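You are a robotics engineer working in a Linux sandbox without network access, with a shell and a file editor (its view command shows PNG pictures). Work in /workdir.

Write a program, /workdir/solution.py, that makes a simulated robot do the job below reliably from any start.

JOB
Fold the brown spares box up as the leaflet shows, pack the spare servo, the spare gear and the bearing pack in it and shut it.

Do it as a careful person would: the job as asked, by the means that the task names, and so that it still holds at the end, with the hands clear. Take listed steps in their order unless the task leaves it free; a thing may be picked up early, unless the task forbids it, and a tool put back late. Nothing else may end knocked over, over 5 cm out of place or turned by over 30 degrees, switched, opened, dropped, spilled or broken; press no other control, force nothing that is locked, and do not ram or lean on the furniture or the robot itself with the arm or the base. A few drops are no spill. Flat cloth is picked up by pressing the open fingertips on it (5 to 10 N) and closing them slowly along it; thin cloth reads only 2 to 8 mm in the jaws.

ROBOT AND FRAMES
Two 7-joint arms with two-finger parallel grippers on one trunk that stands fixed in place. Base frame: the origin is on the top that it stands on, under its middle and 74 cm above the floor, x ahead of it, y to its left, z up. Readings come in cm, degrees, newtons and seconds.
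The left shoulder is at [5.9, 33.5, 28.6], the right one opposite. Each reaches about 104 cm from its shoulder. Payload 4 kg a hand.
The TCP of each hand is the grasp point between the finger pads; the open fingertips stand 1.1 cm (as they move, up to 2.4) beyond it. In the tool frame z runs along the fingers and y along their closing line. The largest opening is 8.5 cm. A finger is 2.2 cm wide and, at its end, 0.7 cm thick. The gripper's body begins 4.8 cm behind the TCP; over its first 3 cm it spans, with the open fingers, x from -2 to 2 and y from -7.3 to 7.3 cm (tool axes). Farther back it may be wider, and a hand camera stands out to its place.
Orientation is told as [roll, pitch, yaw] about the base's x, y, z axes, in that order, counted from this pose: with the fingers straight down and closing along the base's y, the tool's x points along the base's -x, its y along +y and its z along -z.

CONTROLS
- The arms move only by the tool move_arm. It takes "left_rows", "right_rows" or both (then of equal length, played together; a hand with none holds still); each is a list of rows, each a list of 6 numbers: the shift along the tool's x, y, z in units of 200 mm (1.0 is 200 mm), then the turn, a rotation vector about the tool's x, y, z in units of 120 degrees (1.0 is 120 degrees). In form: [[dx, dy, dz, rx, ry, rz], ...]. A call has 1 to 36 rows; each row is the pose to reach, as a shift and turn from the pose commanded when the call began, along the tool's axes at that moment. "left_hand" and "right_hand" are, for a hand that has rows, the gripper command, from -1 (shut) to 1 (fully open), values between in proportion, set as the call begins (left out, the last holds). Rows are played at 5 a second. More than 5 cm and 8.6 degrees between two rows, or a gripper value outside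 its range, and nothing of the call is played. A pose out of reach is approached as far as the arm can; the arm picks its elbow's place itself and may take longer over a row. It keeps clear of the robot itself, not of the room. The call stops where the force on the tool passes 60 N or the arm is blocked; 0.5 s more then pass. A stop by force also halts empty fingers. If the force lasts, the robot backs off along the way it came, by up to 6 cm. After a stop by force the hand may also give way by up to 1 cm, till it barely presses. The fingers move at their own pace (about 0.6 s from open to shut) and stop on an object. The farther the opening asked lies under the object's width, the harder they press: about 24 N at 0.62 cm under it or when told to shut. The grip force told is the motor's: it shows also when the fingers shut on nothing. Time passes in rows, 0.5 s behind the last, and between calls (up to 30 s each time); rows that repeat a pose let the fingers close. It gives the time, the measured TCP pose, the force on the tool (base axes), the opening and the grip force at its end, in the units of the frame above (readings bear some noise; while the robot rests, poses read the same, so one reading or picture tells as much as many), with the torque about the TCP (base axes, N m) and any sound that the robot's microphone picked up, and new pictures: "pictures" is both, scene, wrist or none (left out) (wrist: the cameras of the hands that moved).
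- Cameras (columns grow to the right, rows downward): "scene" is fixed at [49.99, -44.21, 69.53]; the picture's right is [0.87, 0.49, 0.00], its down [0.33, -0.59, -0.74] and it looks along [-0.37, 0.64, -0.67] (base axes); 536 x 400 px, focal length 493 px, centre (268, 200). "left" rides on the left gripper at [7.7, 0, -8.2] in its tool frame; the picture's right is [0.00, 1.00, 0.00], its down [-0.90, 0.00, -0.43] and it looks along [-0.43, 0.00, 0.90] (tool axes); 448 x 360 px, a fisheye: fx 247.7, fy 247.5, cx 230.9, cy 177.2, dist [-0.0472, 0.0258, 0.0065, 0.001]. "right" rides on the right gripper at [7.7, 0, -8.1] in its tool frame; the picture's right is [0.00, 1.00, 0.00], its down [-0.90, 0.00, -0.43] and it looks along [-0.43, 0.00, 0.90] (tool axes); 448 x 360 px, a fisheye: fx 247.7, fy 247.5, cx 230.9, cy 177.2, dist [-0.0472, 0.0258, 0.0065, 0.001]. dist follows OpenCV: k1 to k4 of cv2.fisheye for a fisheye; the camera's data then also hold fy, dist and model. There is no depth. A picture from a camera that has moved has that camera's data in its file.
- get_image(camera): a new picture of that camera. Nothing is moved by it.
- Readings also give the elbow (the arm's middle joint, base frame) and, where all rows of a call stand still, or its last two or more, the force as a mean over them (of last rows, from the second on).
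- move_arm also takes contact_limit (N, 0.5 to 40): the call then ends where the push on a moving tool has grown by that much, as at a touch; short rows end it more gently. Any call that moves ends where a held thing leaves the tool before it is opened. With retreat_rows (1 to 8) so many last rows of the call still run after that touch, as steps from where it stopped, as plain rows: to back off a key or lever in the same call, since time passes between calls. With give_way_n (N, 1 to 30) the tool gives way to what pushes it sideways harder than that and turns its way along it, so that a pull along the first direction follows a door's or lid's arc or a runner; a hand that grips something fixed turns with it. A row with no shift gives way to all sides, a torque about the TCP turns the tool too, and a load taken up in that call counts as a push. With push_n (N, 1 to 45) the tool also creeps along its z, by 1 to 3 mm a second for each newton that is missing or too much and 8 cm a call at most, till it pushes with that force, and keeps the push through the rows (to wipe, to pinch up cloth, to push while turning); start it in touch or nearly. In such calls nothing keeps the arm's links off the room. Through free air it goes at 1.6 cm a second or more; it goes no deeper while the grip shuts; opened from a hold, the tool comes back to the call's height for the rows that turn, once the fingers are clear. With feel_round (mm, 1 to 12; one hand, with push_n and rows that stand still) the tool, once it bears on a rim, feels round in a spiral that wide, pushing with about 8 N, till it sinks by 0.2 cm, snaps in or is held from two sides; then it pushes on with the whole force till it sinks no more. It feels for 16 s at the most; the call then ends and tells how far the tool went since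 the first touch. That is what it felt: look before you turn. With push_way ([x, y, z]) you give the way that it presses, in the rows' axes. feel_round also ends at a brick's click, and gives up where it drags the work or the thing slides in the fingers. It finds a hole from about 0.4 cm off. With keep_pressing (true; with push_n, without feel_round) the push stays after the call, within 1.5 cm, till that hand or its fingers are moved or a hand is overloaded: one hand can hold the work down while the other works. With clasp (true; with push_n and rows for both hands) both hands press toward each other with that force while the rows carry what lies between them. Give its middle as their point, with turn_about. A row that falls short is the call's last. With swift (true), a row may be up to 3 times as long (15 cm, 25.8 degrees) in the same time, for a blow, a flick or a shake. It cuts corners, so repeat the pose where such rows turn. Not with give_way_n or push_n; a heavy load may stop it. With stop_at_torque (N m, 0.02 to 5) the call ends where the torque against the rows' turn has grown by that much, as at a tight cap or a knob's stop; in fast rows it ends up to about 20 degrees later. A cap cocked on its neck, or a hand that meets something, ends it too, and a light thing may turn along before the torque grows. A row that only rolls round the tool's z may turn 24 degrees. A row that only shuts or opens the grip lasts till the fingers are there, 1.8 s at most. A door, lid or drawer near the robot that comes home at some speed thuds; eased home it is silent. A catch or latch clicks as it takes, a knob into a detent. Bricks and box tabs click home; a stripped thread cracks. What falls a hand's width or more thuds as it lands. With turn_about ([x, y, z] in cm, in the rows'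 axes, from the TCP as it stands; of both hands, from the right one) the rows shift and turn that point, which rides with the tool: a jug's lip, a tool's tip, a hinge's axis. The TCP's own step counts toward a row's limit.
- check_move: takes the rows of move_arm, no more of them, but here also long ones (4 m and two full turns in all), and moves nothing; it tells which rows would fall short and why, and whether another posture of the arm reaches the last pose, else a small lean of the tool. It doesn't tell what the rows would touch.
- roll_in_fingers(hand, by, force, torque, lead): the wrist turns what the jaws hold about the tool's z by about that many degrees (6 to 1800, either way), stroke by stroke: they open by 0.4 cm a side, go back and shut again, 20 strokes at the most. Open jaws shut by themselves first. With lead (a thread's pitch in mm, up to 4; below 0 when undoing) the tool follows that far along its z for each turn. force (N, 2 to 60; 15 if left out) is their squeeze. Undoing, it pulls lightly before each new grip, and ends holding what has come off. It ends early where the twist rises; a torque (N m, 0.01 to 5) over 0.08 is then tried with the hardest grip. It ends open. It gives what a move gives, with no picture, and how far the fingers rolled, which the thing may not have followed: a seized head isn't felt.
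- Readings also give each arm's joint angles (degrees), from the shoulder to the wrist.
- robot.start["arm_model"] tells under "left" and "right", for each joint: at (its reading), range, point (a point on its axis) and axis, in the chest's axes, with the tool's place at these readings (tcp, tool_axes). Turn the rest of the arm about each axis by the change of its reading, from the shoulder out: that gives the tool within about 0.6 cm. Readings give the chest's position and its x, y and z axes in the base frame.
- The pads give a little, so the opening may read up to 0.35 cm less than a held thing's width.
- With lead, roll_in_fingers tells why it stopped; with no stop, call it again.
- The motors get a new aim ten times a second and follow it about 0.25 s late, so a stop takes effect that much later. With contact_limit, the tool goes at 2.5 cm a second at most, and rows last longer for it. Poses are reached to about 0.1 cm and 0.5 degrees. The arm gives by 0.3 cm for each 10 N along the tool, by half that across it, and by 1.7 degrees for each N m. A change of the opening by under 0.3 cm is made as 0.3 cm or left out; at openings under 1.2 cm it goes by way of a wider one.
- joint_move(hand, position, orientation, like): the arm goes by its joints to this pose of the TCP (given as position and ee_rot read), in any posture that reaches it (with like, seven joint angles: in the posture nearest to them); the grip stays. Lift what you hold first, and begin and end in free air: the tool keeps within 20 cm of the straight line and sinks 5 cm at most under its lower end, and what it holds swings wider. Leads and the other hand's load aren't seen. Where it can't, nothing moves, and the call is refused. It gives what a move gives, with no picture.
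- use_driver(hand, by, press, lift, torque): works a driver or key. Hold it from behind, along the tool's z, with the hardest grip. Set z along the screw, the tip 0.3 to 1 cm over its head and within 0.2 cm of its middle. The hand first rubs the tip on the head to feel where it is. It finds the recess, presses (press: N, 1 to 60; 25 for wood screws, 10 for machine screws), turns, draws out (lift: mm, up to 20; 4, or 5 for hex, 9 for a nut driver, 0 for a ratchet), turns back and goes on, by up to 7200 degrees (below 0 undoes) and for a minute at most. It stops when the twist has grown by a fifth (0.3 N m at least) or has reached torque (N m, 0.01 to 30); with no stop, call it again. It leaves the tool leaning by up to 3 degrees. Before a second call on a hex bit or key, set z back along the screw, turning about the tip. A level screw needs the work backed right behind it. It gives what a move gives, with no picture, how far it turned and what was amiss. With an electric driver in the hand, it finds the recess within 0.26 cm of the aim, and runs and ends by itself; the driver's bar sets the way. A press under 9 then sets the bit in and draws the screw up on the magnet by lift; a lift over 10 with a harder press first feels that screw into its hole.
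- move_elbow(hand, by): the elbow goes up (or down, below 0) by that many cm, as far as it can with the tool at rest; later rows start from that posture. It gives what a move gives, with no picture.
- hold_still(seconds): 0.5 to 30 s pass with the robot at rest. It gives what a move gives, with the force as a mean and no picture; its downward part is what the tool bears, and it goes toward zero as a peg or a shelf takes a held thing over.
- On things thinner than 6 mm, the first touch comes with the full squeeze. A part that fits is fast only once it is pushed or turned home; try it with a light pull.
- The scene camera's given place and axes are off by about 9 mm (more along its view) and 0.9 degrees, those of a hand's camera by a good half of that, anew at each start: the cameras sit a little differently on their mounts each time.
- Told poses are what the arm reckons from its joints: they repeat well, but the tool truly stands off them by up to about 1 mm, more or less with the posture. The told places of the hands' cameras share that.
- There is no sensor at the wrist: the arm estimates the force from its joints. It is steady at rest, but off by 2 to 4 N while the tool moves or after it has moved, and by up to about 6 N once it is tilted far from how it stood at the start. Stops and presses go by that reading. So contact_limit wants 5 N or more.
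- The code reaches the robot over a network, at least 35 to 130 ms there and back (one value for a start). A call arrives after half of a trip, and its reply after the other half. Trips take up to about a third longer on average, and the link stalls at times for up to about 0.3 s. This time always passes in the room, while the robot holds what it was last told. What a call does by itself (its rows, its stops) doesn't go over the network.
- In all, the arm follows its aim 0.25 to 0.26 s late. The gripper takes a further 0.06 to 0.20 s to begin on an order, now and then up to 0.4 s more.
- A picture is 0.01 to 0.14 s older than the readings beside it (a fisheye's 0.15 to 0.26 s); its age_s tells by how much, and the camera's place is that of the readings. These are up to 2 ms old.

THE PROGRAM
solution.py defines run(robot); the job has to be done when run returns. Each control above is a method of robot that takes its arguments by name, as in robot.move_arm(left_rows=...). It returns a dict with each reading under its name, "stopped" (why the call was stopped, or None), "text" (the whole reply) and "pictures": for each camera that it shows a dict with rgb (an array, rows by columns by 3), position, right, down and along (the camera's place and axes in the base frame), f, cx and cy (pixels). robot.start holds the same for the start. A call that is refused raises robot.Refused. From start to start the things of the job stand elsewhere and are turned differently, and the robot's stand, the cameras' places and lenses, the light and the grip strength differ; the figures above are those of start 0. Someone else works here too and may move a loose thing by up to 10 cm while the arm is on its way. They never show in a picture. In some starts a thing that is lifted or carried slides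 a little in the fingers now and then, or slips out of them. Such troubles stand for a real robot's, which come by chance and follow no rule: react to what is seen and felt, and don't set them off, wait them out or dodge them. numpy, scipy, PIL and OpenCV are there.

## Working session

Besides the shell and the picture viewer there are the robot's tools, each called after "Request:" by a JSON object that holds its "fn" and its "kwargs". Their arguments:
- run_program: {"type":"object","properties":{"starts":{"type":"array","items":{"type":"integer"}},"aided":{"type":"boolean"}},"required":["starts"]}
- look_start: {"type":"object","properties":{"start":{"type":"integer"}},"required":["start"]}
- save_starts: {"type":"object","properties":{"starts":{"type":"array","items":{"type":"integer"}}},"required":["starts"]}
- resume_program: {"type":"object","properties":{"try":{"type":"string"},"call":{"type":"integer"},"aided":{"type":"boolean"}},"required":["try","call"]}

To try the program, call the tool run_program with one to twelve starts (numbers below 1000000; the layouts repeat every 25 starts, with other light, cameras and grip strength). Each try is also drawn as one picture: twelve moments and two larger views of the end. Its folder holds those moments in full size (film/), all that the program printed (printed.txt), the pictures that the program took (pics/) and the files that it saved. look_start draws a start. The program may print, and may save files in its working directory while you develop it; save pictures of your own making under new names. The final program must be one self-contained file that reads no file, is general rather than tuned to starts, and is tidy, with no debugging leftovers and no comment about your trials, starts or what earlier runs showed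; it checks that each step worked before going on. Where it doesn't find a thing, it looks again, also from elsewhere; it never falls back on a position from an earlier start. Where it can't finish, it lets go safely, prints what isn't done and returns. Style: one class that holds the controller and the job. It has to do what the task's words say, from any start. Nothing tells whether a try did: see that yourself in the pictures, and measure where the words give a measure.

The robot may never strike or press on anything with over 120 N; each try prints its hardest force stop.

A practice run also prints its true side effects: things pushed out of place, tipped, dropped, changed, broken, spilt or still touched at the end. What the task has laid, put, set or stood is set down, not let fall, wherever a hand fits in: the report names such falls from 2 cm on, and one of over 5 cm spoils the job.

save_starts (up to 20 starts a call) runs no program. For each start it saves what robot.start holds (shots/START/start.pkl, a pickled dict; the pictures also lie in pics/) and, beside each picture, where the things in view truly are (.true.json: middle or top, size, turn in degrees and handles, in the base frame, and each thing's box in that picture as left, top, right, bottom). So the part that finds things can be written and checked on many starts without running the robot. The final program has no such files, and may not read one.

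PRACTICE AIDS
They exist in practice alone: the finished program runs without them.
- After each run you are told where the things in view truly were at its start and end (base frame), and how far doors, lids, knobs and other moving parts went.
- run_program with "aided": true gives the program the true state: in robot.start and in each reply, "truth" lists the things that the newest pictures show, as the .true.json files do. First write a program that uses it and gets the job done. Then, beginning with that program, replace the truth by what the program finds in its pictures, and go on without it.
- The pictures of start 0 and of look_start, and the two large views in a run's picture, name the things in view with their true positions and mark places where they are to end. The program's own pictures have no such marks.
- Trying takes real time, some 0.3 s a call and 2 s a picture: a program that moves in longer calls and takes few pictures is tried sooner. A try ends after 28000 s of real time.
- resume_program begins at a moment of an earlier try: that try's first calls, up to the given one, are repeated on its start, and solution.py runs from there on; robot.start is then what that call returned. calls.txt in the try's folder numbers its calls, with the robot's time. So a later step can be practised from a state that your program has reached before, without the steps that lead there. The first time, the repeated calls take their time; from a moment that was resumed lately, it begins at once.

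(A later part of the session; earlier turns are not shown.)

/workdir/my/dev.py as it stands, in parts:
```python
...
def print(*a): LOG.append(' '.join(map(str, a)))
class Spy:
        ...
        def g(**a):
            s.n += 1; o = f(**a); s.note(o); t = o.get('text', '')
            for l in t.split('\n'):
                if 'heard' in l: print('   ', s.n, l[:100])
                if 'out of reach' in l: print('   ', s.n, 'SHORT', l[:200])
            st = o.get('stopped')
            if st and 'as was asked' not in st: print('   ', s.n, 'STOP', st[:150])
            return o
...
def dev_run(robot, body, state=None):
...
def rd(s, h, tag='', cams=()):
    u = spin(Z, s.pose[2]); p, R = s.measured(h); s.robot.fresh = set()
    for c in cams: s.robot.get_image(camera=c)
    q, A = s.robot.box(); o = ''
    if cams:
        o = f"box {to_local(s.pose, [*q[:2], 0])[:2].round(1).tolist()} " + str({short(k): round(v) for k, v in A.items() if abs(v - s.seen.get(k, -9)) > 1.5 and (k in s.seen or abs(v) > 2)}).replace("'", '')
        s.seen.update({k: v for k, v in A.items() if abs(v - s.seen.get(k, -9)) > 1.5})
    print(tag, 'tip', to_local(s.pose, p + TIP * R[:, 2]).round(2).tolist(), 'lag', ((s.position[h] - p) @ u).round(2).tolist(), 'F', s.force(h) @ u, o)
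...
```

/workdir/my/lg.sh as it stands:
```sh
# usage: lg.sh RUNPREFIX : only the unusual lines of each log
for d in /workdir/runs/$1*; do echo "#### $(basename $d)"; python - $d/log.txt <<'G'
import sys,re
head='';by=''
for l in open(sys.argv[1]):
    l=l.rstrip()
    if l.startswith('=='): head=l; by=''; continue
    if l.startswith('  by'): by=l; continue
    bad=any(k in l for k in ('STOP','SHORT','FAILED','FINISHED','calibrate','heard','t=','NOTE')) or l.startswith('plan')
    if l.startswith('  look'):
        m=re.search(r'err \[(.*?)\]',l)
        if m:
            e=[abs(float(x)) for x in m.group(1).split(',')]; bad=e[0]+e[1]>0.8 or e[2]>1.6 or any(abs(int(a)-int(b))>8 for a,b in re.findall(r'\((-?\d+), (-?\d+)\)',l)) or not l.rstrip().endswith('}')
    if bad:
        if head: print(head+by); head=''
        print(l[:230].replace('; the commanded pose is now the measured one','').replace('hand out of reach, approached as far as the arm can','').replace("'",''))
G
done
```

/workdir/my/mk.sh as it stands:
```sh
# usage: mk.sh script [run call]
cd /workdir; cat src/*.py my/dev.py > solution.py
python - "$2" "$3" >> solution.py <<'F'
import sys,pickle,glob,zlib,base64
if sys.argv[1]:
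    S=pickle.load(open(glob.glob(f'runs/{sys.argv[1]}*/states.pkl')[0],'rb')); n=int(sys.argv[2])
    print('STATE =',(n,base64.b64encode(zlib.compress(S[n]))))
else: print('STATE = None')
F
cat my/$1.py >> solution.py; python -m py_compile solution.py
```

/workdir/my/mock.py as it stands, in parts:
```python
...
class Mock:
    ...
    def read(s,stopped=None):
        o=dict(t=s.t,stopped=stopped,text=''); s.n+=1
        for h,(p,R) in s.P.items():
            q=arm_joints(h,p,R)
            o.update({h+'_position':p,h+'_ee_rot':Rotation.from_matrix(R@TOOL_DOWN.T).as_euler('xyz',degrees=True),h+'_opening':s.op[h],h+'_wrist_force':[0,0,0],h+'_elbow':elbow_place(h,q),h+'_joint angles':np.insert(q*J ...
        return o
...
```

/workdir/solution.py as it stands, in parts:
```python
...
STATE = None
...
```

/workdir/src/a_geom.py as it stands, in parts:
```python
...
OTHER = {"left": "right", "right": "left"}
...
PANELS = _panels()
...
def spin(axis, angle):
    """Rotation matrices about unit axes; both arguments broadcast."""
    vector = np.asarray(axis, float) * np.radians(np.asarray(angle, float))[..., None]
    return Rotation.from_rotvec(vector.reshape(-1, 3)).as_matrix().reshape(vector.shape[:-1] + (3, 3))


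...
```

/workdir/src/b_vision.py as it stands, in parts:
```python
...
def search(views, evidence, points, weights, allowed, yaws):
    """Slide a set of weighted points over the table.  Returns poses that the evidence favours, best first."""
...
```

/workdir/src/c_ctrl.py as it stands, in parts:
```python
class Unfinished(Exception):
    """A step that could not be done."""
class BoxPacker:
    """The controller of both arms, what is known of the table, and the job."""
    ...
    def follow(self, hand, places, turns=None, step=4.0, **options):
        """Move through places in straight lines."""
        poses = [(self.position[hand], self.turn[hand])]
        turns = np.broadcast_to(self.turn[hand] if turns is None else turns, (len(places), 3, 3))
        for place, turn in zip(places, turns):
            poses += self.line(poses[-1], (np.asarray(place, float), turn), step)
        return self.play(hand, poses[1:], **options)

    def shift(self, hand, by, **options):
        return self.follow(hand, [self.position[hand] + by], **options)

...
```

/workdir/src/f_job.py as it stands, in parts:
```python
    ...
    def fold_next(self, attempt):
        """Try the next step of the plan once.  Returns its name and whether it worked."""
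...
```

Request:
{"fn": "run_program", "kwargs": {"starts": [2,3,5,14], "aided": true}}

```text
start 2: the program ran to its end; ended at 1223 s after 705 calls; force stops 0; side effects: none; picture: runs/076_start2/film.png
truly, at the start (base frame, cm): brown spares box middle [16.3, 16.0, 0.2], turned 176.0 degrees; spare servo middle [15.5, 42.8, 1.0], turned -163.0 degrees; brown spares box inside top [16.2, 15.9, 0.3], turned 176.0 degrees; spare gear middle [7.9, 56.5, 1.0], turned -140.0 degrees; bearing pack middle [16.5, -24.0, 1.1], turned -45.0 degrees; box leaflet middle [43.7, 15.2, 13.3], turned -103.0 degrees; brown spares box left back ear middle [27.6, 5.3, 0.2], turned to 0.0 degrees (shut 90.0, open 0.0); brown spares box left side middle [28.3, 15.3, 0.2], turned to 0.0 degrees (shut 90.0, open 0.0); brown spares box left lid wing middle [26.0, -4.6, 0.2], turned to 0.0 degrees (shut 90.0, open 0.0); brown spares box back wall middle [15.6, 6.0, 0.2], turned to -0.0 degrees (shut 90.0, open 0.0); brown spares box left front ear middle [28.9, 25.5, 0.2], turned to -0.0 degrees (shut 90.0, open 0.0); brown spares box lid middle [15.0, -3.5, 0.2], turned to 0.0 degrees (shut 90.0, open 0.0); brown spares box lid flap middle [14.4, -12.6, 0.2], turned to 0.0 degrees (shut 90.0, open 0.0); brown spares box front wall middle [16.9, 26.1, 0.2], turned to -0.0 degrees (shut 90.0, open 0.0)
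truly, at the end (base frame, cm): brown spares box middle [26.1, -24.1, 0.2], turned -125.0 degrees; spare servo middle [27.4, -19.1, 1.3], turned 90.0 degrees; brown spares box inside top [26.3, -24.2, 0.3], turned -125.0 degrees; spare gear middle [28.8, -25.5, 1.3], turned 11.0 degrees; bearing pack middle [26.4, 42.1, 1.1], turned 0.0 degrees; brown spares box back wall middle [34.0, -29.6, 1.7], turned to 38.7 degrees (shut 90.0, open 0.0); brown spares box right back ear middle [28.2, -34.1, 2.6], turned to 88.9 degrees (shut 90.0, open 0.0); brown spares box left back ear middle [36.1, -22.5, 2.6], turned to 91.6 degrees (shut 90.0, open 0.0); brown spares box wall top middle [20.1, -19.9, 5.0], turned to 84.5 degrees (shut 90.0, open 0.0); brown spares box right side middle [20.6, -32.1, 2.6], turned to 88.9 degrees (shut 90.0, open 0.0); brown spares box inner wall middle [20.4, -20.2, 2.7], turned to 94.6 degrees (shut 90.0, open 0.0); brown spares box left side middle [31.7, -16.1, 2.6], turned to 88.9 degrees (shut 90.0, open 0.0); brown spares box front wall middle [19.8, -19.7, 2.6], turned to 89.4 degrees (shut 90.0, open 0.0); brown spares box lid middle [39.9, -33.6, 8.0], turned to 3.9 degrees (shut 90.0, open 0.0); brown spares box right front ear middle [16.3, -25.5, 2.6], turned to 89.6 degrees (shut 90.0, open 0.0); brown spares box right lid wing middle [33.9, -40.5, 9.5], turned to 94.4 degrees (shut 90.0, open 0.0)
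truly, parts that move: brown spares box left back ear turns from 90 (shut) to 0 (open) degrees: 0 at the start, -9 to 154.6 on the way, 91.6 at the end; brown spares box left side turns from 90 (shut) to 0 (open) degrees: 0 at the start, 0 to 138.8 on the way, 88.9 at the end; brown spares box left lid wing turns from 90 (shut) to 0 (open) degrees: 0 at the start, 0 to 158.5 on the way, 94.9 at the end; brown spares box back wall turns from 90 (shut) to 0 (open) degrees: -0 at the start, -0.2 to 87.1 on the way, 38.7 at the end; brown spares box left front ear turns from 90 (shut) to 0 (open) degrees: -0 at the start, -9 to 158.3 on the way, 89.6 at the end; brown spares box lid turns from 90 (shut) to 0 (open) degrees: 0 at the start, -0.2 to 16.3 on the way, 3.9 at the end; brown spares box lid flap turns from 90 (shut) to 0 (open) degrees: 0 at the start, 0 to 90.3 on the way, 48.3 at the end; brown spares box front wall turns from 90 (shut) to 0 (open) degrees: -0 at the start, -0.1 to 92.3 on the way, 89.4 at the end
UNFINISHED Unfinished('the bearing pack could not be packed') 705 ['do_steps:1858', 'pack:1671']

start 3: the program ran to its end; ended at 1048 s after 601 calls; force stops 0; side effects: none; picture: runs/076_start3/film.png
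truly, at the start (base frame, cm): brown spares box middle [16.5, 6.3, 0.2], turned -8.0 degrees; spare servo middle [6.4, -21.7, 1.0], turned -10.0 degrees; brown spares box inside top [16.6, 6.5, 0.3], turned -8.0 degrees; spare gear middle [18.0, -19.4, 1.0], turned -59.0 degrees; bearing pack middle [18.7, 55.1, 1.1], turned -132.0 degrees; brown spares box right front ear middle [27.0, -5.5, 0.2], turned to -0.0 degrees (shut 90.0, open 0.0); brown spares box right side middle [28.5, 4.6, 0.2], turned to 0.0 degrees (shut 90.0, open 0.0); brown spares box right lid wing middle [30.2, 24.5, 0.2], turned to 0.0 degrees (shut 90.0, open 0.0); brown spares box lid flap middle [20.5, 34.7, 0.2], turned to 0.0 degrees (shut 90.0, open 0.0); brown spares box right back ear middle [29.8, 14.5, 0.2], turned to 0.0 degrees (shut 90.0, open 0.0); brown spares box front wall middle [15.1, -3.7, 0.2], turned to -0.0 degrees (shut 90.0, open 0.0); brown spares box wall top middle [14.7, -6.4, 0.2], turned to -0.0 degrees (shut 90.0, open 0.0); brown spares box lid middle [19.3, 25.7, 0.2], turned to 0.0 degrees (shut 90.0, open 0.0); brown spares box inner wall middle [14.4, -9.1, 0.2], turned to 0.0 degrees (shut 90.0, open 0.0); brown spares box back wall middle [17.9, 16.3, 0.2], turned to -0.0 degrees (shut 90.0, open 0.0)
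truly, at the end (base frame, cm): brown spares box middle [22.6, -19.0, 0.2], turned -8.0 degrees; spare servo middle [2.6, -24.7, 1.0], turned -52.0 degrees; brown spares box inside top [22.7, -18.9, 0.3], turned -8.0 degrees; spare gear middle [22.0, 65.8, 1.0], turned 76.0 degrees; bearing pack middle [18.7, 55.1, 1.1], turned -132.0 degrees; brown spares box right side middle [32.2, -20.4, 2.6], turned to 90.2 degrees (shut 90.0, open 0.0); brown spares box right back ear middle [30.5, -12.9, 2.5], turned to 94.4 degrees (shut 90.0, open 0.0); brown spares box right lid wing middle [33.8, -4.6, 9.5], turned to 95.3 degrees (shut 90.0, open 0.0); brown spares box right front ear middle [28.3, -27.2, 2.5], turned to 89.6 degrees (shut 90.0, open 0.0); brown spares box back wall middle [24.0, -9.6, 1.7], turned to 40.3 degrees (shut 90.0, open 0.0); brown spares box wall top middle [21.6, -26.3, 4.9], turned to 93.2 degrees (shut 90.0, open 0.0); brown spares box inner wall middle [21.7, -25.9, 2.6], turned to 85.9 degrees (shut 90.0, open 0.0); brown spares box front wall middle [21.6, -26.6, 2.6], turned to 89.4 degrees (shut 90.0, open 0.0); brown spares box lid middle [25.0, -2.4, 7.9], turned to 0.1 degrees (shut 90.0, open 0.0); brown spares box left back ear middle [16.8, -10.9, 2.5], turned to 91.7 degrees (shut 90.0, open 0.0); brown spares box lid flap middle [25.7, 3.0, 14.5], turned to 49.9 degrees (shut 90.0, open 0.0)
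truly, parts that move: brown spares box right front ear turns from 90 (shut) to 0 (open) degrees: -0 at the start, -13.5 to 165.9 on the way, 89.6 at the end; brown spares box right side turns from 90 (shut) to 0 (open) degrees: 0 at the start, 0 to 141 on the way, 90.2 at the end; brown spares box right lid wing turns from 90 (shut) to 0 (open) degrees: 0 at the start, 0 to 159.1 on the way, 95.3 at the end; brown spares box lid flap turns from 90 (shut) to 0 (open) degrees: 0 at the start, 0 to 96.2 on the way, 49.9 at the end; brown spares box right back ear turns from 90 (shut) to 0 (open) degrees: 0 at the start, -13.4 to 158.8 on the way, 94.4 at the end; brown spares box front wall turns from 90 (shut) to 0 (open) degrees: -0 at the start, -0.6 to 90.9 on the way, 89.4 at the end; brown spares box wall top turns from 90 (shut) to 0 (open) degrees: -0 at the start, -0 to 105.7 on the way, 93.2 at the end; brown spares box lid turns from 90 (shut) to 0 (open) degrees: 0 at the start, -0.4 to 13 on the way, 0.1 at the end
UNFINISHED Unfinished('the spare servo could not be packed') 601 ['do_steps:1858', 'pack:1671']

start 5: the program ran to its end; ended at 1307 s after 748 calls; force stops 0; side effects: none; picture: runs/076_start5/film.png
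truly, at the start (base frame, cm): brown spares box middle [20.2, -8.5, 0.2], turned 166.0 degrees; spare servo middle [33.0, 15.0, 1.0], turned -37.0 degrees; brown spares box inside top [20.1, -8.6, 0.3], turned 166.0 degrees; spare gear middle [11.2, 24.6, 1.0], turned 98.0 degrees; bearing pack middle [23.4, -55.9, 1.1], turned 122.0 degrees; box leaflet middle [50.0, -18.7, 13.3], turned -93.0 degrees; brown spares box left front ear middle [34.3, -1.4, 0.2], turned to -0.0 degrees (shut 90.0, open 0.0); brown spares box left lid wing middle [26.1, -30.5, 0.2], turned to 0.0 degrees (shut 90.0, open 0.0); brown spares box left side middle [31.9, -11.4, 0.2], turned to 0.0 degrees (shut 90.0, open 0.0); brown spares box inner wall middle [23.9, 6.6, 0.2], turned to 0.0 degrees (shut 90.0, open 0.0); brown spares box wall top middle [23.2, 4.0, 0.2], turned to -0.0 degrees (shut 90.0, open 0.0); brown spares box left back ear middle [29.4, -21.1, 0.2], turned to 0.0 degrees (shut 90.0, open 0.0); brown spares box front wall middle [22.6, 1.3, 0.2], turned to -0.0 degrees (shut 90.0, open 0.0)
truly, at the end (base frame, cm): brown spares box middle [39.9, 23.4, 0.2], turned 137.0 degrees; spare servo middle [38.2, -46.0, 1.0], turned -180.0 degrees; brown spares box inside top [39.7, 23.2, 0.3], turned 137.0 degrees; spare gear middle [26.1, -46.0, 1.0], turned 98.0 degrees; bearing pack middle [23.4, -55.9, 1.1], turned 122.0 degrees; brown spares box lid middle [26.5, 9.0, 0.2], turned to 0.1 degrees (shut 90.0, open 0.0); brown spares box right lid wing middle [19.7, 14.9, 2.0], turned to 94.9 degrees (shut 90.0, open 0.0); brown spares box lid flap middle [20.3, 2.3, 0.2], turned to 0.1 degrees (shut 90.0, open 0.0); brown spares box back wall middle [33.0,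 16.0, 0.2], turned to -0.2 degrees (shut 90.0, open 0.0); brown spares box right back ear middle [29.8, 22.8, 2.6], turned to 91.4 degrees (shut 90.0, open 0.0); brown spares box left lid wing middle [32.9, 2.6, 2.0], turned to 94.2 degrees (shut 90.0, open 0.0); brown spares box left back ear middle [40.1, 13.4, 2.6], turned to 93.3 degrees (shut 90.0, open 0.0); brown spares box right side middle [32.8, 30.0, 2.6], turned to 89.0 degrees (shut 90.0, open 0.0); brown spares box left side middle [46.9, 16.8, 2.6], turned to 89.7 degrees (shut 90.0, open 0.0); brown spares box inner wall middle [44.6, 28.5, 2.6], turned to 93.2 degrees (shut 90.0, open 0.0); brown spares box front wall middle [45.1, 29.0, 2.6], turned to 89.4 degrees (shut 90.0, open 0.0)
truly, parts that move: brown spares box left front ear turns from 90 (shut) to 0 (open) degrees: -0 at the start, -8.6 to 156.9 on the way, 89.6 at the end; brown spares box left lid wing turns from 90 (shut) to 0 (open) degrees: 0 at the start, 0 to 157.4 on the way, 94.2 at the end; brown spares box left side turns from 90 (shut) to 0 (open) degrees: 0 at the start, 0 to 138.6 on the way, 89.7 at the end; brown spares box inner wall turns from 90 (shut) to 0 (open) degrees: 0 at the start, -3.5 to 124.8 on the way, 93.2 at the end; brown spares box wall top turns from 90 (shut) to 0 (open) degrees: -0 at the start, -0 to 86.9 on the way, 86 at the end; brown spares box left back ear turns from 90 (shut) to 0 (open) degrees: 0 at the start, -8.5 to 157.6 on the way, 93.3 at the end; brown spares box front wall turns from 90 (shut) to 0 (open) degrees: -0 at the start, -0.9 to 91.9 on the way, 89.4 at the end; brown spares box right front ear turns from 90 (shut) to 0 (open) degrees: -0 at the start, -3.9 to 154.3 on the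 way, 89.6 at the end
UNFINISHED Unfinished('the lid flap did not stay folded') 748 ['do_steps:1864']

start 14: the program ran to its end; ended at 1791 s after 986 calls; force stops 0; side effects: none; picture: runs/076_start14/film.png
truly, at the start (base frame, cm): brown spares box middle [26.5, 35.7, 0.2], turned 123.0 degrees; spare servo middle [47.8, 50.7, 1.0], turned 21.0 degrees; brown spares box inside top [26.4, 35.6, 0.3], turned 123.0 degrees; spare gear middle [25.0, 57.5, 1.0], turned -45.0 degrees; bearing pack middle [3.2, -9.8, 1.1], turned 153.0 degrees; box leaflet middle [31.5, 2.3, 13.3], turned -155.0 degrees; brown spares box inner wall middle [39.6, 44.1, 0.2], turned to 0.0 degrees (shut 90.0, open 0.0); brown spares box wall top middle [37.3, 42.6, 0.2], turned to -0.0 degrees (shut 90.0, open 0.0); brown spares box front wall middle [35.0, 41.1, 0.2], turned to -0.0 degrees (shut 90.0, open 0.0); brown spares box right front ear middle [28.7, 51.4, 0.2], turned to -0.0 degrees (shut 90.0, open 0.0); brown spares box left side middle [33.0, 25.6, 0.2], turned to 0.0 degrees (shut 90.0, open 0.0); brown spares box left front ear middle [41.7, 31.1, 0.2], turned to -0.0 degrees (shut 90.0, open 0.0); brown spares box left back ear middle [24.6, 20.2, 0.2], turned to 0.0 degrees (shut 90.0, open 0.0); brown spares box right side middle [20.0, 45.9, 0.2], turned to 0.0 degrees (shut 90.0, open 0.0); brown spares box left lid wing middle [15.7, 15.7, 0.2], turned to 0.0 degrees (shut 90.0, open 0.0); brown spares box back wall middle [18.1, 30.3, 0.2], turned to -0.0 degrees (shut 90.0, open 0.0)
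truly, at the end (base frame, cm): brown spares box middle [25.5, 26.5, 0.2], turned -58.0 degrees; spare servo middle [21.7, 29.9, 1.3], turned -2.0 degrees; brown spares box inside top [25.6, 26.6, 0.3], turned -58.0 degrees; spare gear middle [28.3, 28.1, 1.3], turned -136.0 degrees; bearing pack middle [26.8, 21.5, 1.4], turned 180.0 degrees; brown spares box lid middle [34.2, 32.0, 11.0], turned to 43.1 degrees (shut 90.0, open 0.0); brown spares box lid flap middle [32.3, 30.8, 19.1], turned to 58.5 degrees (shut 90.0, open 0.0); brown spares box right lid wing middle [37.5, 23.2, 11.2], turned to 91.1 degrees (shut 90.0, open 0.0); brown spares box left lid wing middle [27.8, 38.7, 11.2], turned to 93.0 degrees (shut 90.0, open 0.0); brown spares box wall top middle [19.3, 22.6, 5.0], turned to 83.2 degrees (shut 90.0, open 0.0); brown spares box back wall middle [33.3, 31.4, 2.0], turned to 50.7 degrees (shut 90.0, open 0.0); brown spares box inner wall middle [19.6, 22.8, 2.7], turned to 95.9 degrees (shut 90.0, open 0.0); brown spares box right back ear middle [35.4, 24.5, 2.6], turned to 89.3 degrees (shut 90.0, open 0.0); brown spares box front wall middle [19.0, 22.5, 2.6], turned to 89.4 degrees (shut 90.0, open 0.0); brown spares box left back ear middle [28.0, 36.4, 2.6], turned to 89.3 degrees (shut 90.0, open 0.0); brown spares box right side middle [30.6, 18.3, 2.6], turned to 89.2 degrees (shut 90.0, open 0.0)
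truly, parts that move: brown spares box inner wall turns from 90 (shut) to 0 (open) degrees: 0 at the start, 0 to 124.7 on the way, 95.9 at the end; brown spares box wall top turns from 90 (shut) to 0 (open) degrees: -0 at the start, -0 to 87.5 on the way, 83.2 at the end; brown spares box front wall turns from 90 (shut) to 0 (open) degrees: -0 at the start, -0.1 to 92.1 on the way, 89.4 at the end; brown spares box right front ear turns from 90 (shut) to 0 (open) degrees: -0 at the start, -0 to 152.9 on the way, 89.6 at the end; brown spares box left side turns from 90 (shut) to 0 (open) degrees: 0 at the start, 0 to 137.8 on the way, 89.3 at the end; brown spares box left front ear turns from 90 (shut) to 0 (open) degrees: -0 at the start, -6.4 to 158.1 on the way, 89.6 at the end; brown spares box left back ear turns from 90 (shut) to 0 (open) degrees: 0 at the start, -6.4 to 153.6 on the way, 89.3 at the end; brown spares box right side turns from 90 (shut) to 0 (open) degrees: 0 at the start, 0 to 131.5 on the way, 89.2 at the end
UNFINISHED Unfinished('the lid did not stay folded') 986 ['do_steps:1864']
```

```bash
cd /workdir; sh my/lg.sh 076 | cut -c1-260; grep -h carry runs/076_start[23]/log.txt | cut -c1-200
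```

```text
#### 076_start14
plan [ 27.  36. 122.] 11s  | [ 33.  36. 122.] rs:7 ls:4 lfe:4 lbe:6 rfe:4 | [ 30.  27. -58.] rbe:7 iw:5 fw:6 wt:6 lf:3 rlw:7 llw:6 bw:4 lid:4
== 101 right side t=169  by left x 1.0 -0.0 -0.0 z 0.0 0.2 -1.0 hold -3.6 3.6 2.9 z 0.2 -0.2 -0.9
  edge 0.93 z -0.05 F -1.6 3.1 NOTE
  FAILED right side
== 130 right side t=222  by left x 1.0 -0.0 -0.0 z 0.0 0.4 -0.9 hold -3.0 4.4 2.6 z -0.0 -0.6 -0.8
  edge 0.95 z -0.06 F -2.7 4.7 NOTE
  FAILED right side
== 161 right side t=283  by left x -1.0 0.0 0.0 z 0.0 0.2 -1.0 hold -3.0 4.4 3.0 z -0.0 -0.6 -0.8
  edge 1.01 z -0.06 F -2.6 3.4 NOTE
  FAILED right side
== 191 right side t=346  by left x -1.0 0.0 0.0 z 0.0 0.4 -0.9 hold -3.6 3.6 2.9 z 0.2 -0.2 -0.9
  edge 0.99 z -0.06 F -0.7 0.6 NOTE
== 446 wall top t=788  by right x -0.0 -1.0 0.0 z -0.2 0.0 -1.0 hold 0.0 5.9 3.0 z -0.0 -0.6 -0.8
    481 heard: click, click
== 522 right lid wing t=904  by right x -1.0 0.0 0.0 z 0.0 0.4 -0.9 hold -4.5 22.4 3.0 z -0.0 -0.6 -0.8
  FAILED right lid wing
== 551 right lid wing t=960  by right x -1.0 0.0 0.0 z 0.0 0.4 -0.9 hold -3.0 24.8 3.0 z -0.0 -0.3 -0.9
  FAILED right lid wing
== 580 right lid wing t=1014
plan [ 30.  27. -58.] 6s  | [ 27.  27. -58.] rlw:8 llw:6 bw:4 lid:4
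== 629 left lid wing t=1098  by left x -1.0 0.0 0.0 z 0.0 0.0 -1.0 hold 4.0 17.0 2.9 z -0.4 0.4 -0.8
  edge 1.2 z 0.02 F -0.8 3.5 NOTE
  FAILED left lid wing
== 659 left lid wing t=1153  by left x -1.0 -0.0 -0.0 z 0.0 -0.2 -1.0 hold 3.6 17.4 2.9 z -0.2 0.2 -0.9
  look 688 [ 27.3  27.9 -58. ] err [-0.09, 0.07, -0.43]  {llw: (56, 94)}
  FAILED left lid wing
== 688 left lid wing t=1207
  NOTE look took 8 calls
  edge 0.0 z -0.07 F 0.4 3.2 NOTE
== 808 lid t=1430  by left x 0.0 0.9 -0.5 z -0.0 -0.5 -0.9 hold -0.0 -4.8 7.2 z 0.0 0.5 -0.9
  look 840 [ 25.9  27.9 -58. ] err [0.09, 0.08, -0.54]  {bw: (51, 50), lf: (90, 56), lid: (40, 40)}
  FAILED lid
== 856 lid t=1528  by left x 0.0 1.0 -0.3 z -0.0 -0.3 -1.0 hold -0.0 -4.8 7.2 z 0.0 0.5 -0.9
  look 889 [ 25.2  26.5 -58. ] err [0.08, 0.05, -0.64]  {bw: (49, 51), lf: (90, 57), lid: (46, 43)}
  FAILED lid
== 905 lid t=1626  by left x 0.0 1.0 -0.3 z -0.0 -0.3 -1.0 hold -0.0 -4.8 7.2 z 0.0 0.5 -0.9
  look 938 [ 25.2  26.7 -58. ] err [0.04, -0.05, -0.2]  {bw: (49, 51), lf: (90, 58), lid: (46, 43)}
  FAILED lid
== 954 lid t=1724  by left x 0.0 0.9 -0.5 z -0.0 -0.5 -0.9 hold -0.0 -4.8 7.2 z 0.0 0.5 -0.9
  look 986 [ 25.5  26.5 -58. ] err [0.09, 0.07, -0.19]  {bw: (52, 51), lf: (90, 58), lid: (43, 43)}
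  FAILED lid
UNFINISHED Unfinished(the lid did not stay folded) 986 [do_steps:1864]
t=1790 calls=986 real=894
#### 076_start2
plan [ 16.  16. 176.] 22s  | [ 33. -26. 176.] ls:3 rs:4 lbe:6 lfe:1 rfe:1 | [ 25. -23. 236.] rbe:7 iw:3 fw:3 wt:6 llw:6 lf:4 rlw:6 bw:3 lid:4
== 324 inner wall t=558  by left x 0.0 1.0 0.0 z 0.0 0.0 -1.0 hold 0.0 5.3 2.7 z -0.0 -0.3 -0.9
  edge 0.99 z -0.09 F 0.4 3.0 NOTE
  FAILED inner wall
== 353 inner wall t=600  by left x 0.0 1.0 0.0 z 0.0 0.0 -1.0 hold -0.6 5.1 2.9 z 0.2 -0.2 -0.9
  edge 0.85 z -0.07 F -0.2 -0.6 NOTE
  FAILED inner wall
== 412 front wall t=677  by left x 1.0 -0.0 0.0 z 0.0 0.0 -1.0 hold 0.0 5.4 2.6 z -0.0 -0.6 -0.8
  look 440 [  25.8  -23.3 -124. ] err [-0.2, 0.4, 0.05]  {fw: (45, 48), iw: (44, 32)}
== 440 wall top t=715  by left x -0.0 -1.0 0.0 z 0.0 0.0 -1.0 hold 0.0 5.9 3.0 z -0.0 -0.6 -0.8
    475 heard: click, click
== 486 left lid wing t=789  by left x 1.0 -0.0 -0.0 z 0.0 0.4 -0.9 hold 3.0 24.8 3.0 z -0.0 -0.3 -0.9
  FAILED left lid wing
== 515 left lid wing t=850  by left x -1.0 0.0 0.0 z 0.0 0.2 -1.0 hold 4.4 24.0 2.9 z -0.6 0.0 -0.8
  FAILED left lid wing
== 574 lid flap t=974  by right x 0.0 1.0 -0.0 z -0.2 0.0 -1.0 hold -3.0 17.2 2.7 z 0.0 0.3 -0.9
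  edge 0.71 z -0.0 F 1.6 2.4 NOTE
== 705 pack bearing pack
UNFINISHED Unfinished(the bearing pack could not be packed) 705 [do_steps:1858, pack:1671]
t=1223 calls=705 real=616
#### 076_start3
plan [17.  6. -8.] 34s  | [23.  9. -8.] rs:2 ls:6 rfe:1 rbe:6 | [ 20. -15. -53.] lbe:2 lfe:2 | [ 20.  -9. -53.] iw:7 fw:6 wt:2 | [ 21. -10.  -8.] rlw:2 lf:7 llw:3 bw:6 | [ 23. -19.  -8.] lid:8
== 106 left side t=214  by right x -1.0 0.0 0.0 z 0.0 0.0 -1.0 hold 4.0 4.0 2.9 z -0.4 -0.4 -0.8
  edge 0.89 z -0.01 F 0.1 3.3 NOTE
  FAILED left side
== 285 inner wall t=537  by left x -0.0 -1.0 -0.0 z 0.2 0.0 -1.0 hold 0.8 4.5 2.9 z -0.3 0.0 -0.9
  look 333 [ 19.5  -8.6 -53. ] err [0.1, -0.06, -0.39]  {wt: (0, 58), iw: (72, 6)}
== 333 front wall t=602  by left x 1.0 -0.0 0.2 z 0.2 -0.0 -1.0 hold 0.0 5.4 2.6 z -0.0 -0.6 -0.8
  look 361 [ 19.5  -8.6 -53. ] err [0.21, 0.04, -0.46]  {fw: (47, 47), wt: (0, 26), iw: (34, 4)}
== 361 wall top t=644  by left x -0.0 -1.0 -0.0 z 0.2 -0.0 -1.0 hold 0.0 5.9 3.0 z -0.0 -0.6 -0.8
    410 heard: click, click
== 500 left lid wing t=862  by right x -1.0 0.0 0.0 z 0.0 0.0 -1.0 hold 4.4 24.0 2.9 z -0.6 0.0 -0.8
  edge 1.0 z 0.0 F 0.2 4.0 NOTE
  FAILED left lid wing
== 559 back wall t=967  by left x -0.0 -1.0 0.0 z -0.2 0.0 -1.0 hold 1.0 -1.0 2.9 z -0.4 0.4 -0.8
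  look 585 [ 21.3 -10.   -7. ] err [-0.02, -0.13, -0.04]  {lid: (12, 0), bw: (30, 40)}
== 601 pack spare servo
UNFINISHED Unfinished(the spare servo could not be packed) 601 [do_steps:1858, pack:1671]
t=1048 calls=601 real=569
#### 076_start5
plan [ 20.  -9. 166.] 42s  | [ 25.  12. 166.] ls:3 rs:2 lbe:4 lfe:2 | [ 38.  18. 136.] rfe:1 rbe:6 iw:4 fw:6 wt:7 llw:4 rlw:2 lf:5 bw:3 | [ 35.  24. 136.] lid:6
== 114 left side t=220  by left x -1.0 0.0 0.0 z 0.0 0.2 -1.0 hold 3.6 3.6 2.9 z -0.2 -0.2 -0.9
  FAILED left side
== 175 right side t=334  by right x 1.0 -0.0 0.0 z 0.0 0.0 -1.0 hold -4.0 -4.0 2.9 z 0.4 0.4 -0.8
  FAILED right side
== 205 right side t=387  by right x 1.0 -0.0 -0.0 z -0.0 -0.2 -1.0 hold -3.6 -3.6 2.9 z 0.2 0.2 -0.9
  FAILED right side
== 235 right side t=439  by right x -1.0 0.0 0.0 z 0.0 0.0 -1.0 hold -4.0 -4.0 2.9 z 0.4 0.4 -0.8
  edge 0.88 z 0.02 F -2.1 3.3 NOTE
  FAILED right side
== 414 inner wall t=770  by left x -0.0 -1.0 0.0 z -0.2 0.0 -1.0 hold 0.6 5.1 2.9 z -0.2 -0.2 -0.9
  look 444 [ 38.4  18.5 136. ] err [0.02, 0.0, 0.26]  {iw: (74, 63)}
== 472 wall top t=859  by left x -0.0 -1.0 -0.0 z 0.2 -0.0 -1.0 hold 1.0 5.5 2.9 z -0.4 -0.4 -0.8
    507 heard: click, click
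== 548 right lid wing t=993  by right x 1.0 -0.0 -0.0 z -0.0 -0.2 -1.0 hold -3.6 17.4 2.9 z 0.2 0.2 -0.9
  edge 0.8 z -0.02 F -2.4 5.2 NOTE
  FAILED right lid wing
== 578 right lid wing t=1047  by right x 1.0 -0.0 0.0 z 0.0 0.0 -1.0 hold -4.5 19.6 2.6 z 0.0 0.6 -0.8
  look 607 [ 38.4  18.9 137. ] err [0.02, -0.01, -0.19]  {rlw: (86, 95)}
== 607 lid flap t=1101  by left x 0.0 1.0 0.0 z 0.0 0.0 -1.0 hold -0.6 15.9 2.8 z 0.2 0.2 -0.9
  look 639 [ 38.4  18.9 137. ] err [-0.01, 0.06, -0.13]  {lf: (-1, 1), rlw: (86, 95)}
  FAILED lid flap
== 639 lid flap t=1148  by right x -0.0 -1.0 0.0 z -0.2 0.0 -1.0 hold -4.4 18.0 2.9 z 0.6 -0.0 -0.8
  edge 1.09 z -0.04 F 0.3 3.2 NOTE
  look 672 [ 38.4  18.9 137. ] err [0.01, -0.09, -0.37]  {lf: (0, 1), rlw: (86, 95)}
  FAILED lid flap
== 672 lid flap t=1201  by right x -0.0 -1.0 -0.0 z 0.2 -0.0 -1.0 hold -0.0 15.1 3.0 z 0.0 0.6 -0.8
  look 702 [ 38.4  18.9 137. ] err [-0.1, -0.05, -0.1]  {lf: (-1, 0), rlw: (86, 95)}
  FAILED lid flap
== 702 lid flap t=1240
plan [ 38.  19. 137.] 15s  | [ 40.  23. 137.] lf:5 bw:2 | [ 34.  23. 137.] lid:6
  edge 1.18 z 0.01 F -0.4 3.1 NOTE
  FAILED lid flap
UNFINISHED Unfinished(the lid flap did not stay folded) 748 [do_steps:1864]
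t=1307 calls=748 real=701
  carry 31 bearing pack [ 17. -24. -44.] -> [26.1 41.7 -0.5] True ([26.4, 42.1, 1.1], 0)
  carry 515 bearing pack [ 22. -29.   5.] -> [ 22.4 -29.4   4.5] False ([26.4, 42.1, 1.1], 0)
  carry 544 bearing pack [ 22. -29.   5.] -> [ 22.4 -29.4   4.5] False ([26.4, 42.1, 1.1], 0)
  carry 574 bearing pack [ 22. -29.   5.] -> [ 22.4 -29.4   4.5] False ([26.4, 42.1, 1.1], 0)
  carry 604 bearing pack [ 22. -29.   5.] -> [ 22.4 -29.4   4.5] False ([26.4, 42.1, 1.1], 0)
  carry 635 bearing pack [ 22. -29.   5.] -> [ 22.4 -29.4   4.5] False ([26.4, 42.1, 1.1], 0)
  carry 662 bearing pack [ 22. -29.   5.] -> [ 22.4 -29.4   4.5] False ([26.4, 42.1, 1.1], 0)
  carry 683 spare servo [15. 43. 13.] -> [ 27.6 -18.8  89.8] True ([27.4, -19.1, 1.3], 0)
  carry 705 spare gear [ 8. 57.  0.] -> [ 28.8 -25.    0. ] True ([28.8, -25.5, 1.3], 0)
  carry 705 bearing pack [ 22. -29.   5.] -> [ 22.4 -29.4   4.5] False ([26.4, 42.1, 1.1], 0)
  carry 705 bearing pack [ 22. -29.   5.] -> [ 22.4 -29.4   4.5] False ([26.4, 42.1, 1.1], 0)
  carry 11 spare servo [  7. -22.  -7.] -> [  6.8 -21.7  -6.8] False ([6.4, -21.7, 1.0], 0)
  carry 30 spare gear [ 18. -19.   0.] -> [22.2 65.9  0. ] True ([22.0, 65.8, 1.0], 0)
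  carry 30 spare servo [  7. -22. -11.] -> [  6.5 -22.2 -11.2] False ([6.4, -21.7, 1.0], 0)
  carry 45 spare servo [  7. -22. -11.] -> [  6.5 -22.2 -11.2] False ([6.4, -21.7, 1.0], 0)
  carry 75 spare servo [  7. -22. -11.] -> [  6.5 -22.2 -11.2] False ([6.4, -21.7, 1.0], 0)
  carry 106 spare servo [  7. -22. -11.] -> [  6.5 -22.2 -11.2] False ([6.4, -21.7, 1.0], 0)
  carry 136 spare servo [  7. -22. -11.] -> [  6.5 -22.2 -11.2] False ([6.4, -21.7, 1.0], 0)
  carry 167 spare servo [  7. -22. -11.] -> [  6.5 -22.2 -11.2] False ([6.4, -21.7, 1.0], 0)
  carry 192 spare servo [  7. -22. -11.] -> [  6.5 -22.2 -11.2] False ([6.4, -21.7, 1.0], 0)
  carry 217 spare servo [  7. -22. -11.] -> [  6.5 -22.2 -11.2] False ([6.4, -21.7, 1.0], 0)
  carry 217 spare servo [  7. -22. -11.] -> [  6.5 -22.2 -11.2] False ([6.4, -21.7, 1.0], 0)
  carry 235 spare servo [  3. -25. -57.] -> [  2.9 -24.8 -57.2] False ([2.7, -24.7, 1.0], 0)
  carry 260 spare servo [  3. -25. -57.] -> [  2.9 -24.8 -57.2] False ([2.7, -24.7, 1.0], 0)
  carry 285 spare servo [  3. -25. -50.] -> [  2.6 -24.8 -49.5] False ([2.7, -24.7, 1.0], 0)
  carry 285 spare servo [  3. -25. -50.] -> [  2.6 -24.8 -49.5] False ([2.7, -24.7, 1.0], 0)
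  carry 303 spare servo [  3. -25. -50.] -> [  2.6 -24.8 -49.5] False ([2.6, -24.7, 1.0], 0)
  carry 601 spare servo [  3. -25. -66.] -> [  2.6 -24.9 -66.2] False ([2.6, -24.7, 1.0], 0)
  carry 601 spare servo [  3. -25. -66.] -> [  2.6 -24.9 -66.2] False ([2.6, -24.7, 1.0], 0)
```

```bash
cd /workdir && for s in 14 2 3 5; do echo "## $s"; python - runs/076_start$s/log.txt <<'G'
import sys,re
L=open(sys.argv[1]).read().split('== ')
for b in L[1:]:
    if 'edge' in b:
        ls=b.split('\n'); g=lambda k:next((l for l in ls if l.startswith('  '+k)),'')
        m=re.search(r'z (\S+ \S+ \S+) hold',g('by')); lk=[l for l in ls if l.startswith('  look')][-1]
        print(ls[0].split(' t=')[0].ljust(20), m.group(1).ljust(15), g('edge')[6:].ljust(32), g('hold')[7:], 'FAIL' if 'FAILED' in b else '')
G
done
```

```text
## 14
101 right side       0.0 0.2 -1.0     0.93 z -0.05 F -1.6 3.1 NOTE    [0.25, -0.32, -0.29] [-7.6 12.3 38.1] box [0.29, -0.35] 0.1 FAIL
130 right side       0.0 0.4 -0.9     0.95 z -0.06 F -2.7 4.7 NOTE    [0.28, -0.26, -0.38] [-5.7 12.6 37.7] box [0.26, -0.38] 0.4 FAIL
161 right side       0.0 0.2 -1.0     1.01 z -0.06 F -2.6 3.4 NOTE    [0.27, -0.3, -0.36] [-7.  13.4 37.9] box [0.15, -0.42] 0.6 FAIL
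191 right side       0.0 0.4 -0.9     0.99 z -0.06 F -0.7 0.6 NOTE    [0.28, -0.43, -0.29] [-8.5 10.7 39.2] box [0.33, -0.48] -0.3 
220 left side        0.0 0.0 -1.0     0.01 z -0.08 F 1.2 -1.8         [0.05, -0.13, -0.31] [ 1.4  0.2 38.4] box [-0.05, 0.06] 0.0 
388 inner wall       0.0 0.0 -1.0     0.26 z -0.04 F 1.3 -2.8         [0.03, 0.06, -0.21] [-0.1 -0.2 39.3] box [-0.05, -0.13] -0.1 
492 lid flap         0.0 0.0 -1.0     0.55 z 0.0 F 2.2 1.4            [-0.39, 0.59, -0.37] [  5.4 -13.4  37.6] box [-0.44, 0.48] 0.3 
522 right lid wing   0.0 0.4 -0.9     -0.06 z -0.16 F 0.9 -0.5        [-0.04, 0.01, -0.24] [-1.  -4.6 38.1] box [0.11, -0.07] 0.7 FAIL
551 right lid wing   0.0 0.4 -0.9     -0.09 z -0.02 F 0.5 -0.9        [-0.01, 0.04, -0.19] [-2.3 -7.3 37. ] box [0.09, -0.1] 0.7 FAIL
580 right lid wing   0.0 0.2 -1.0     -0.12 z -0.04 F -0.2 -0.6       [0.01, 0.02, -0.1] [-4.2 -2.  38.1] box [0.21, -0.26] 0.4 
629 left lid wing    0.0 0.0 -1.0     1.2 z 0.02 F -0.8 3.5 NOTE      [-0.35, 0.55, -0.4] [  6.3 -12.8  37.7] box [-0.21, 0.63] 0.1 FAIL
659 left lid wing    0.0 -0.2 -1.0    0.34 z -0.06 F 0.2 2.0          [-0.29, 0.52, -0.34] [  6.  -13.5  37. ] box [-0.17, 0.68] 0.3 FAIL
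688 left lid wing    0.0 -0.4 -0.9    0.0 z -0.07 F 0.4 3.2 NOTE      [-0.42, 0.44, -0.39] [  6.6 -12.5  37.4] box [-0.27, 0.62] 0.4 
## 2
142 left side        0.0 -0.2 -1.0    0.19 z -0.02 F 2.4 2.0          [-0.11, 0.14, -0.34] [  7.  -13.8  39.5] box [-0.22, 0.59] -0.4 
173 right side       0.0 0.2 -1.0     0.09 z -0.07 F 2.4 -0.9         [-0.01, -0.01, -0.18] [ 2.6  3.8 37.9] box [0.09, 0.27] -0.3 
324 inner wall       0.0 0.0 -1.0     0.99 z -0.09 F 0.4 3.0 NOTE     [-0.04, 0.04, -0.2] [ 2.3 -0.7 37.9] box [0.17, 0.11] 0.1 FAIL
353 inner wall       0.0 0.0 -1.0     0.85 z -0.07 F -0.2 -0.6 NOTE   [0.02, -0.06, -0.19] [ 3.  -2.3 37.6] box [0.16, 0.09] 0.1 FAIL
382 inner wall       0.0 0.0 -1.0     -0.09 z -0.07 F 0.0 -0.9        [0.08, 0.05, -0.21] [ 2.9  2.9 37.2] box [0.23, 0.13] -0.2 
486 left lid wing    0.0 0.4 -0.9     -0.12 z -0.01 F 1.6 -0.9        [-0.01, 0.09, -0.2] [ 2.9 -6.6 38.3] box [0.11, 0.15] -0.3 FAIL
515 left lid wing    0.0 0.2 -1.0     -0.19 z -0.12 F 0.7 -0.5        [0.04, 0.05, -0.05] [ 4.6 -2.6 38. ] box [0.22, 0.06] -0.3 FAIL
544 left lid wing    0.0 0.2 -1.0     -0.28 z -0.09 F 0.9 -0.4        [-0.06, 0.04, -0.18] [ 5.1 -6.1 38. ] box [0.08, 0.12] -0.4 
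574 lid flap         -0.2 0.0 -1.0    0.71 z -0.0 F 1.6 2.4 NOTE      [0.26, 0.46, -0.39] [ -6.6 -13.4  37. ] box [0.51, 0.76] -0.2 
604 right lid wing   -0.0 -0.2 -1.0   0.35 z -0.07 F 2.6 2.0          [0.16, 0.49, -0.35] [ -5.6 -14.8  38.3] box [0.36, 0.6] -0.8 
## 3
75 right side        0.0 0.0 -1.0     -0.02 z -0.13 F 0.3 0.1         [0.02, 0.06, -0.11] [-2.3 -9.8 37.4] box [0.05, -0.1] -0.0 
106 left side        0.0 0.0 -1.0     0.89 z -0.01 F 0.1 3.3 NOTE     [0.05, -0.0, -0.29] [-2.   0.7 38.9] box [-0.03, -0.12] -0.1 FAIL
136 left side        0.0 0.0 -1.0     0.0 z 0.01 F 2.3 -0.7           [0.02, 0.02, -0.31] [-1.7  1.3 39.3] box [-0.04, -0.08] -0.1 
285 inner wall       0.2 0.0 -1.0     0.11 z -0.05 F 0.5 -0.7         [0.01, 0.05, -0.27] [ 4.  -5.9 38. ] box [-0.05, -0.08] 0.1 
425 right lid wing   0.0 0.0 -1.0     -0.04 z 0.01 F 1.4 -0.6         [-0.0, 0.07, -0.16] [-1.8 -7.8 38.6] box [-0.1, -0.04] -0.6 
471 lid flap         -0.4 0.0 -0.9    0.07 z -0.07 F -0.3 -1.9        [0.05, -0.06, -0.11] [ -1.9 -10.4  39.5] box [-0.01, 0.03] -0.3 
500 left lid wing    0.0 0.0 -1.0     1.0 z 0.0 F 0.2 4.0 NOTE        [0.04, -0.09, -0.1] [-1.   1.2 37.4] box [-0.01, -0.06] -0.4 FAIL
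530 left lid wing    0.0 0.0 -1.0     -0.06 z 0.01 F 1.6 3.2          [0.03, 0.05, -0.11] [-1.9  2.1 37.6] box [-0.01, -0.05] -0.4 
## 5
114 left side        0.0 0.2 -1.0     0.7 z -0.04 F -0.8 2.8          [0.02, -0.11, -0.22] [-0.6 10.4 37.6] box [0.04, 0.03] 0.5 FAIL
144 left side        0.0 0.2 -1.0     -0.06 z -0.04 F 1.6 3.6         [-0.05, -0.14, -0.2] [-0.2 12.7 37.9] box [0.01, 0.01] 0.5 
175 right side       0.0 0.0 -1.0     0.68 z 0.01 F -1.6 3.8          [-0.02, -0.03, -0.27] [ 3.  -2.  39.2] box [0.19, 0.03] -0.2 FAIL
205 right side       -0.0 -0.2 -1.0   0.56 z -0.02 F -1.2 4.7         [-0.07, 0.01, -0.2] [ 2.  -2.9 38.1] box [0.18, 0.04] -0.4 FAIL
235 right side       0.0 0.0 -1.0     0.88 z 0.02 F -2.1 3.3 NOTE     [-0.02, -0.03, -0.29] [ 2.1 -2.8 38.2] box [-0.0, 0.04] -0.4 FAIL
266 right side       -0.0 -0.2 -1.0   0.09 z -0.04 F 0.1 4.2          [-0.02, 0.01, -0.2] [ 5.3 -3.7 38.3] box [0.17, 0.03] -0.1 
414 inner wall       -0.2 0.0 -1.0    0.3 z -0.03 F 3.5 -0.8          [-0.0, -0.13, -0.19] [-3.4 11.7 37.5] box [0.09, -0.13] -0.2 
518 left lid wing    0.0 0.2 -1.0     -0.21 z -0.03 F 1.4 -0.5        [0.02, -0.0, -0.22] [-5.1  8.  38.3] box [0.08, -0.04] 0.3 
548 right lid wing   -0.0 -0.2 -1.0   0.8 z -0.02 F -2.4 5.2 NOTE     [0.04, -0.07, -0.22] [ 9.3 -2.1 38. ] box [-0.02, 0.02] 0.2 FAIL
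578 right lid wing   0.0 0.0 -1.0     -0.02 z 0.01 F 0.9 3.7          [0.0, 0.05, -0.27] [ 5.2 -2.  38.7] box [0.03, 0.02] -0.6 
607 lid flap         0.0 0.0 -1.0     0.63 z 0.0 F -3.9 3.3           [-0.04, 0.03, -0.26] [-2.   7.3 38.3] box [0.02, -0.02] 0.2 FAIL
639 lid flap         -0.2 0.0 -1.0    1.09 z -0.04 F 0.3 3.2 NOTE     [-0.05, -0.03, -0.11] [ 7.1 -3.7 36.8] box [0.14, -0.08] 0.5 FAIL
672 lid flap         0.2 -0.0 -1.0    0.41 z -0.03 F 0.3 4.9          [-0.05, -0.02, -0.23] [ 6.7 -3.5 39.3] box [-0.05, -0.09] 0.1 FAIL
702 lid flap         0.0 0.0 -1.0     1.18 z 0.01 F -0.4 3.1 NOTE     [0.1, -0.07, -0.26] [ 4.9 -5.8 38.5] box [0.09, -0.19] 0.1 FAIL
```

```bash
cd /workdir && grep -A5 -E "== (522|551|580) " runs/076_start14/log.txt | grep -E "look|by"; grep -A5 -E "== (486|515|544) " runs/076_start2/log.txt | grep -E "look|by"; grep -A5 -E "== (672) " runs/076_start5/log.txt | grep -E "look|by"; ls runs/076_start14/ runs/076_start14/film | head -30; grep -n -A40 "^def find_item" src/b_vision.py
```

```text
  by right x -1.0 0.0 0.0 z 0.0 0.4 -0.9 hold -4.5 22.4 3.0 z -0.0 -0.6 -0.8
  look 551 [ 29.8  27.1 -57. ] err [0.04, 0.15, -0.87]  {'rlw': (-2, 0)}
  by right x -1.0 0.0 0.0 z 0.0 0.4 -0.9 hold -3.0 24.8 3.0 z -0.0 -0.3 -0.9
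  look 580 [ 29.9  27.2 -58. ] err [0.0, 0.08, 0.11]  {'rlw': (-2, 0)}
  by right x 1.0 -0.0 -0.0 z 0.0 0.2 -1.0 hold -4.4 18.0 2.9 z 0.6 -0.0 -0.8
  by left x 1.0 -0.0 -0.0 z 0.0 0.4 -0.9 hold 3.0 24.8 3.0 z -0.0 -0.3 -0.9
  look 515 [  25.7  -23.2 -125. ] err [-0.02, 0.16, 0.39]  {'llw': (-2, 1)}
  by left x -1.0 0.0 0.0 z 0.0 0.2 -1.0 hold 4.4 24.0 2.9 z -0.6 0.0 -0.8
  look 544 [  25.7  -23.2 -125. ] err [0.24, 0.43, -0.13]  {'llw': (16, 19)}
  by left x 1.0 -0.0 -0.0 z 0.0 0.2 -1.0 hold 3.0 24.8 3.0 z -0.0 -0.3 -0.9
  look 574 [  25.7  -23.2 -125. ] err [-0.04, 0.11, 0.54]  {'llw': (96, 95)}
  by right x -0.0 -1.0 -0.0 z 0.2 -0.0 -1.0 hold -0.0 15.1 3.0 z 0.0 0.6 -0.8
  look 702 [ 38.4  18.9 137. ] err [-0.1, -0.05, -0.1]  {'lf': (-1, 0), 'rlw': (86, 95)}
runs/076_start14/:
calls.txt
film
film.png
log.txt
pics
printed.txt
rec.pkl
solution.py
states.pkl

runs/076_start14/film:
00_0s.png
01_455s.png
02_655s.png
03_905s.png
04_1107s.png
05_1228s.png
06_1372s.png
07_1451s.png
08_1604s.png
09_1715s.png
10_1730s.png
11_1791s.png
388:def find_item(views, name, table):
389-    """An item's pose from the view that shows it best, and how good that is in cm; None if none does."""
390-    directions, corners = heading(np.arange(0.0, 360.0, 15.0))[:, :2], item_corners(name)
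391-    length, width, heights = ITEMS[name].patch
392-    best = None
393-    for view in views:
394-        mask = cv2.morphologyEx(view.colours[name].astype(np.uint8), cv2.MORPH_CLOSE, np.ones((3, 3), np.uint8))
395-        for contour in cv2.findContours(mask, cv2.RETR_EXTERNAL, cv2.CHAIN_APPROX_NONE)[0]:
396-            pixels = contour[:, 0].astype(float)
397-            top = unproject(view, pixels, heights[-1])
398-            area = cv2.contourArea(cv2.convexHull(top[:, :2].astype(np.float32))) / (length * width)
399-            cut = pixels.min() < 1 or (pixels > view.size - 2).any() or sample(view.hidden, pixels).mean() > 0.2
400-            grazing = np.linalg.norm(top.mean(0) - view.position) > 2.6 * (view.position[2] - 1.0)
401-            if cut or grazing or not 0.4 < area < 3.0 or inside(table, top.mean(0)) < 0:
402-                continue
403-            extent = (pixels @ directions.T).max(0)
404-            scale = view.focal[0] / np.linalg.norm(top.mean(0) - view.position)
405-
406-            def errors(values):
407-                return np.append((project(view, to_world(values[:3], corners)) @ directions.T).max(0) + values[3] - extent, values[3])
408-
409-            result = min((least_squares(errors, [*top.mean(0)[:2], yaw, 0.0], x_scale=[1, 1, 20, 1], max_nfev=15)
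410-                          for yaw in (0, 60, 120)), key=lambda r: r.cost)
411-            misfit = np.sqrt(np.mean(result.fun ** 2))
412-            doubt = (misfit + (1.5 if view.camera == "scene" else 0.8)) / scale
413-            if misfit < 0.7 + 0.12 * scale and (best is None or doubt < best[1]):
414-                best = (result.x[:3], doubt)
415-    return best
```

```bash
cd /workdir && cat > my/x4.py <<'E'
def sw(self, name, hand, places, attempt):
    C=(hand,); o=OTHER[hand]; outward = spin(Z, self.pose[2]) @ PANELS[name][2]
    self.follow(hand,[places[1]+0.8*Z]); self.follow(hand,[places[1]-0.15*Z],step=.25); rd(self,hand,'down',C)
    self.shift(hand,-0.2*Z,step=0.1); rd(self,hand,'down'); self.shift(hand,0.2*Z,step=0.1)
    self.shift(hand,-0.9*outward,step=0.3); rd(self,hand,'in')
    for k in range(5): self.shift(hand,-0.2*outward,step=0.1); rd(self,hand,'in',C)
    for p in places[5:17]: self.follow(hand,[p-0.15*Z],step=0.15); rd(self,hand,'up',C)
    raise Unfinished('x')
BoxPacker.swing_panel=sw
def body(b): b.fold_next(0)
def run(robot): dev_run(robot, body, STATE)
E
sh my/mk.sh x4 076_start14 522
```

```text
(no output)
```

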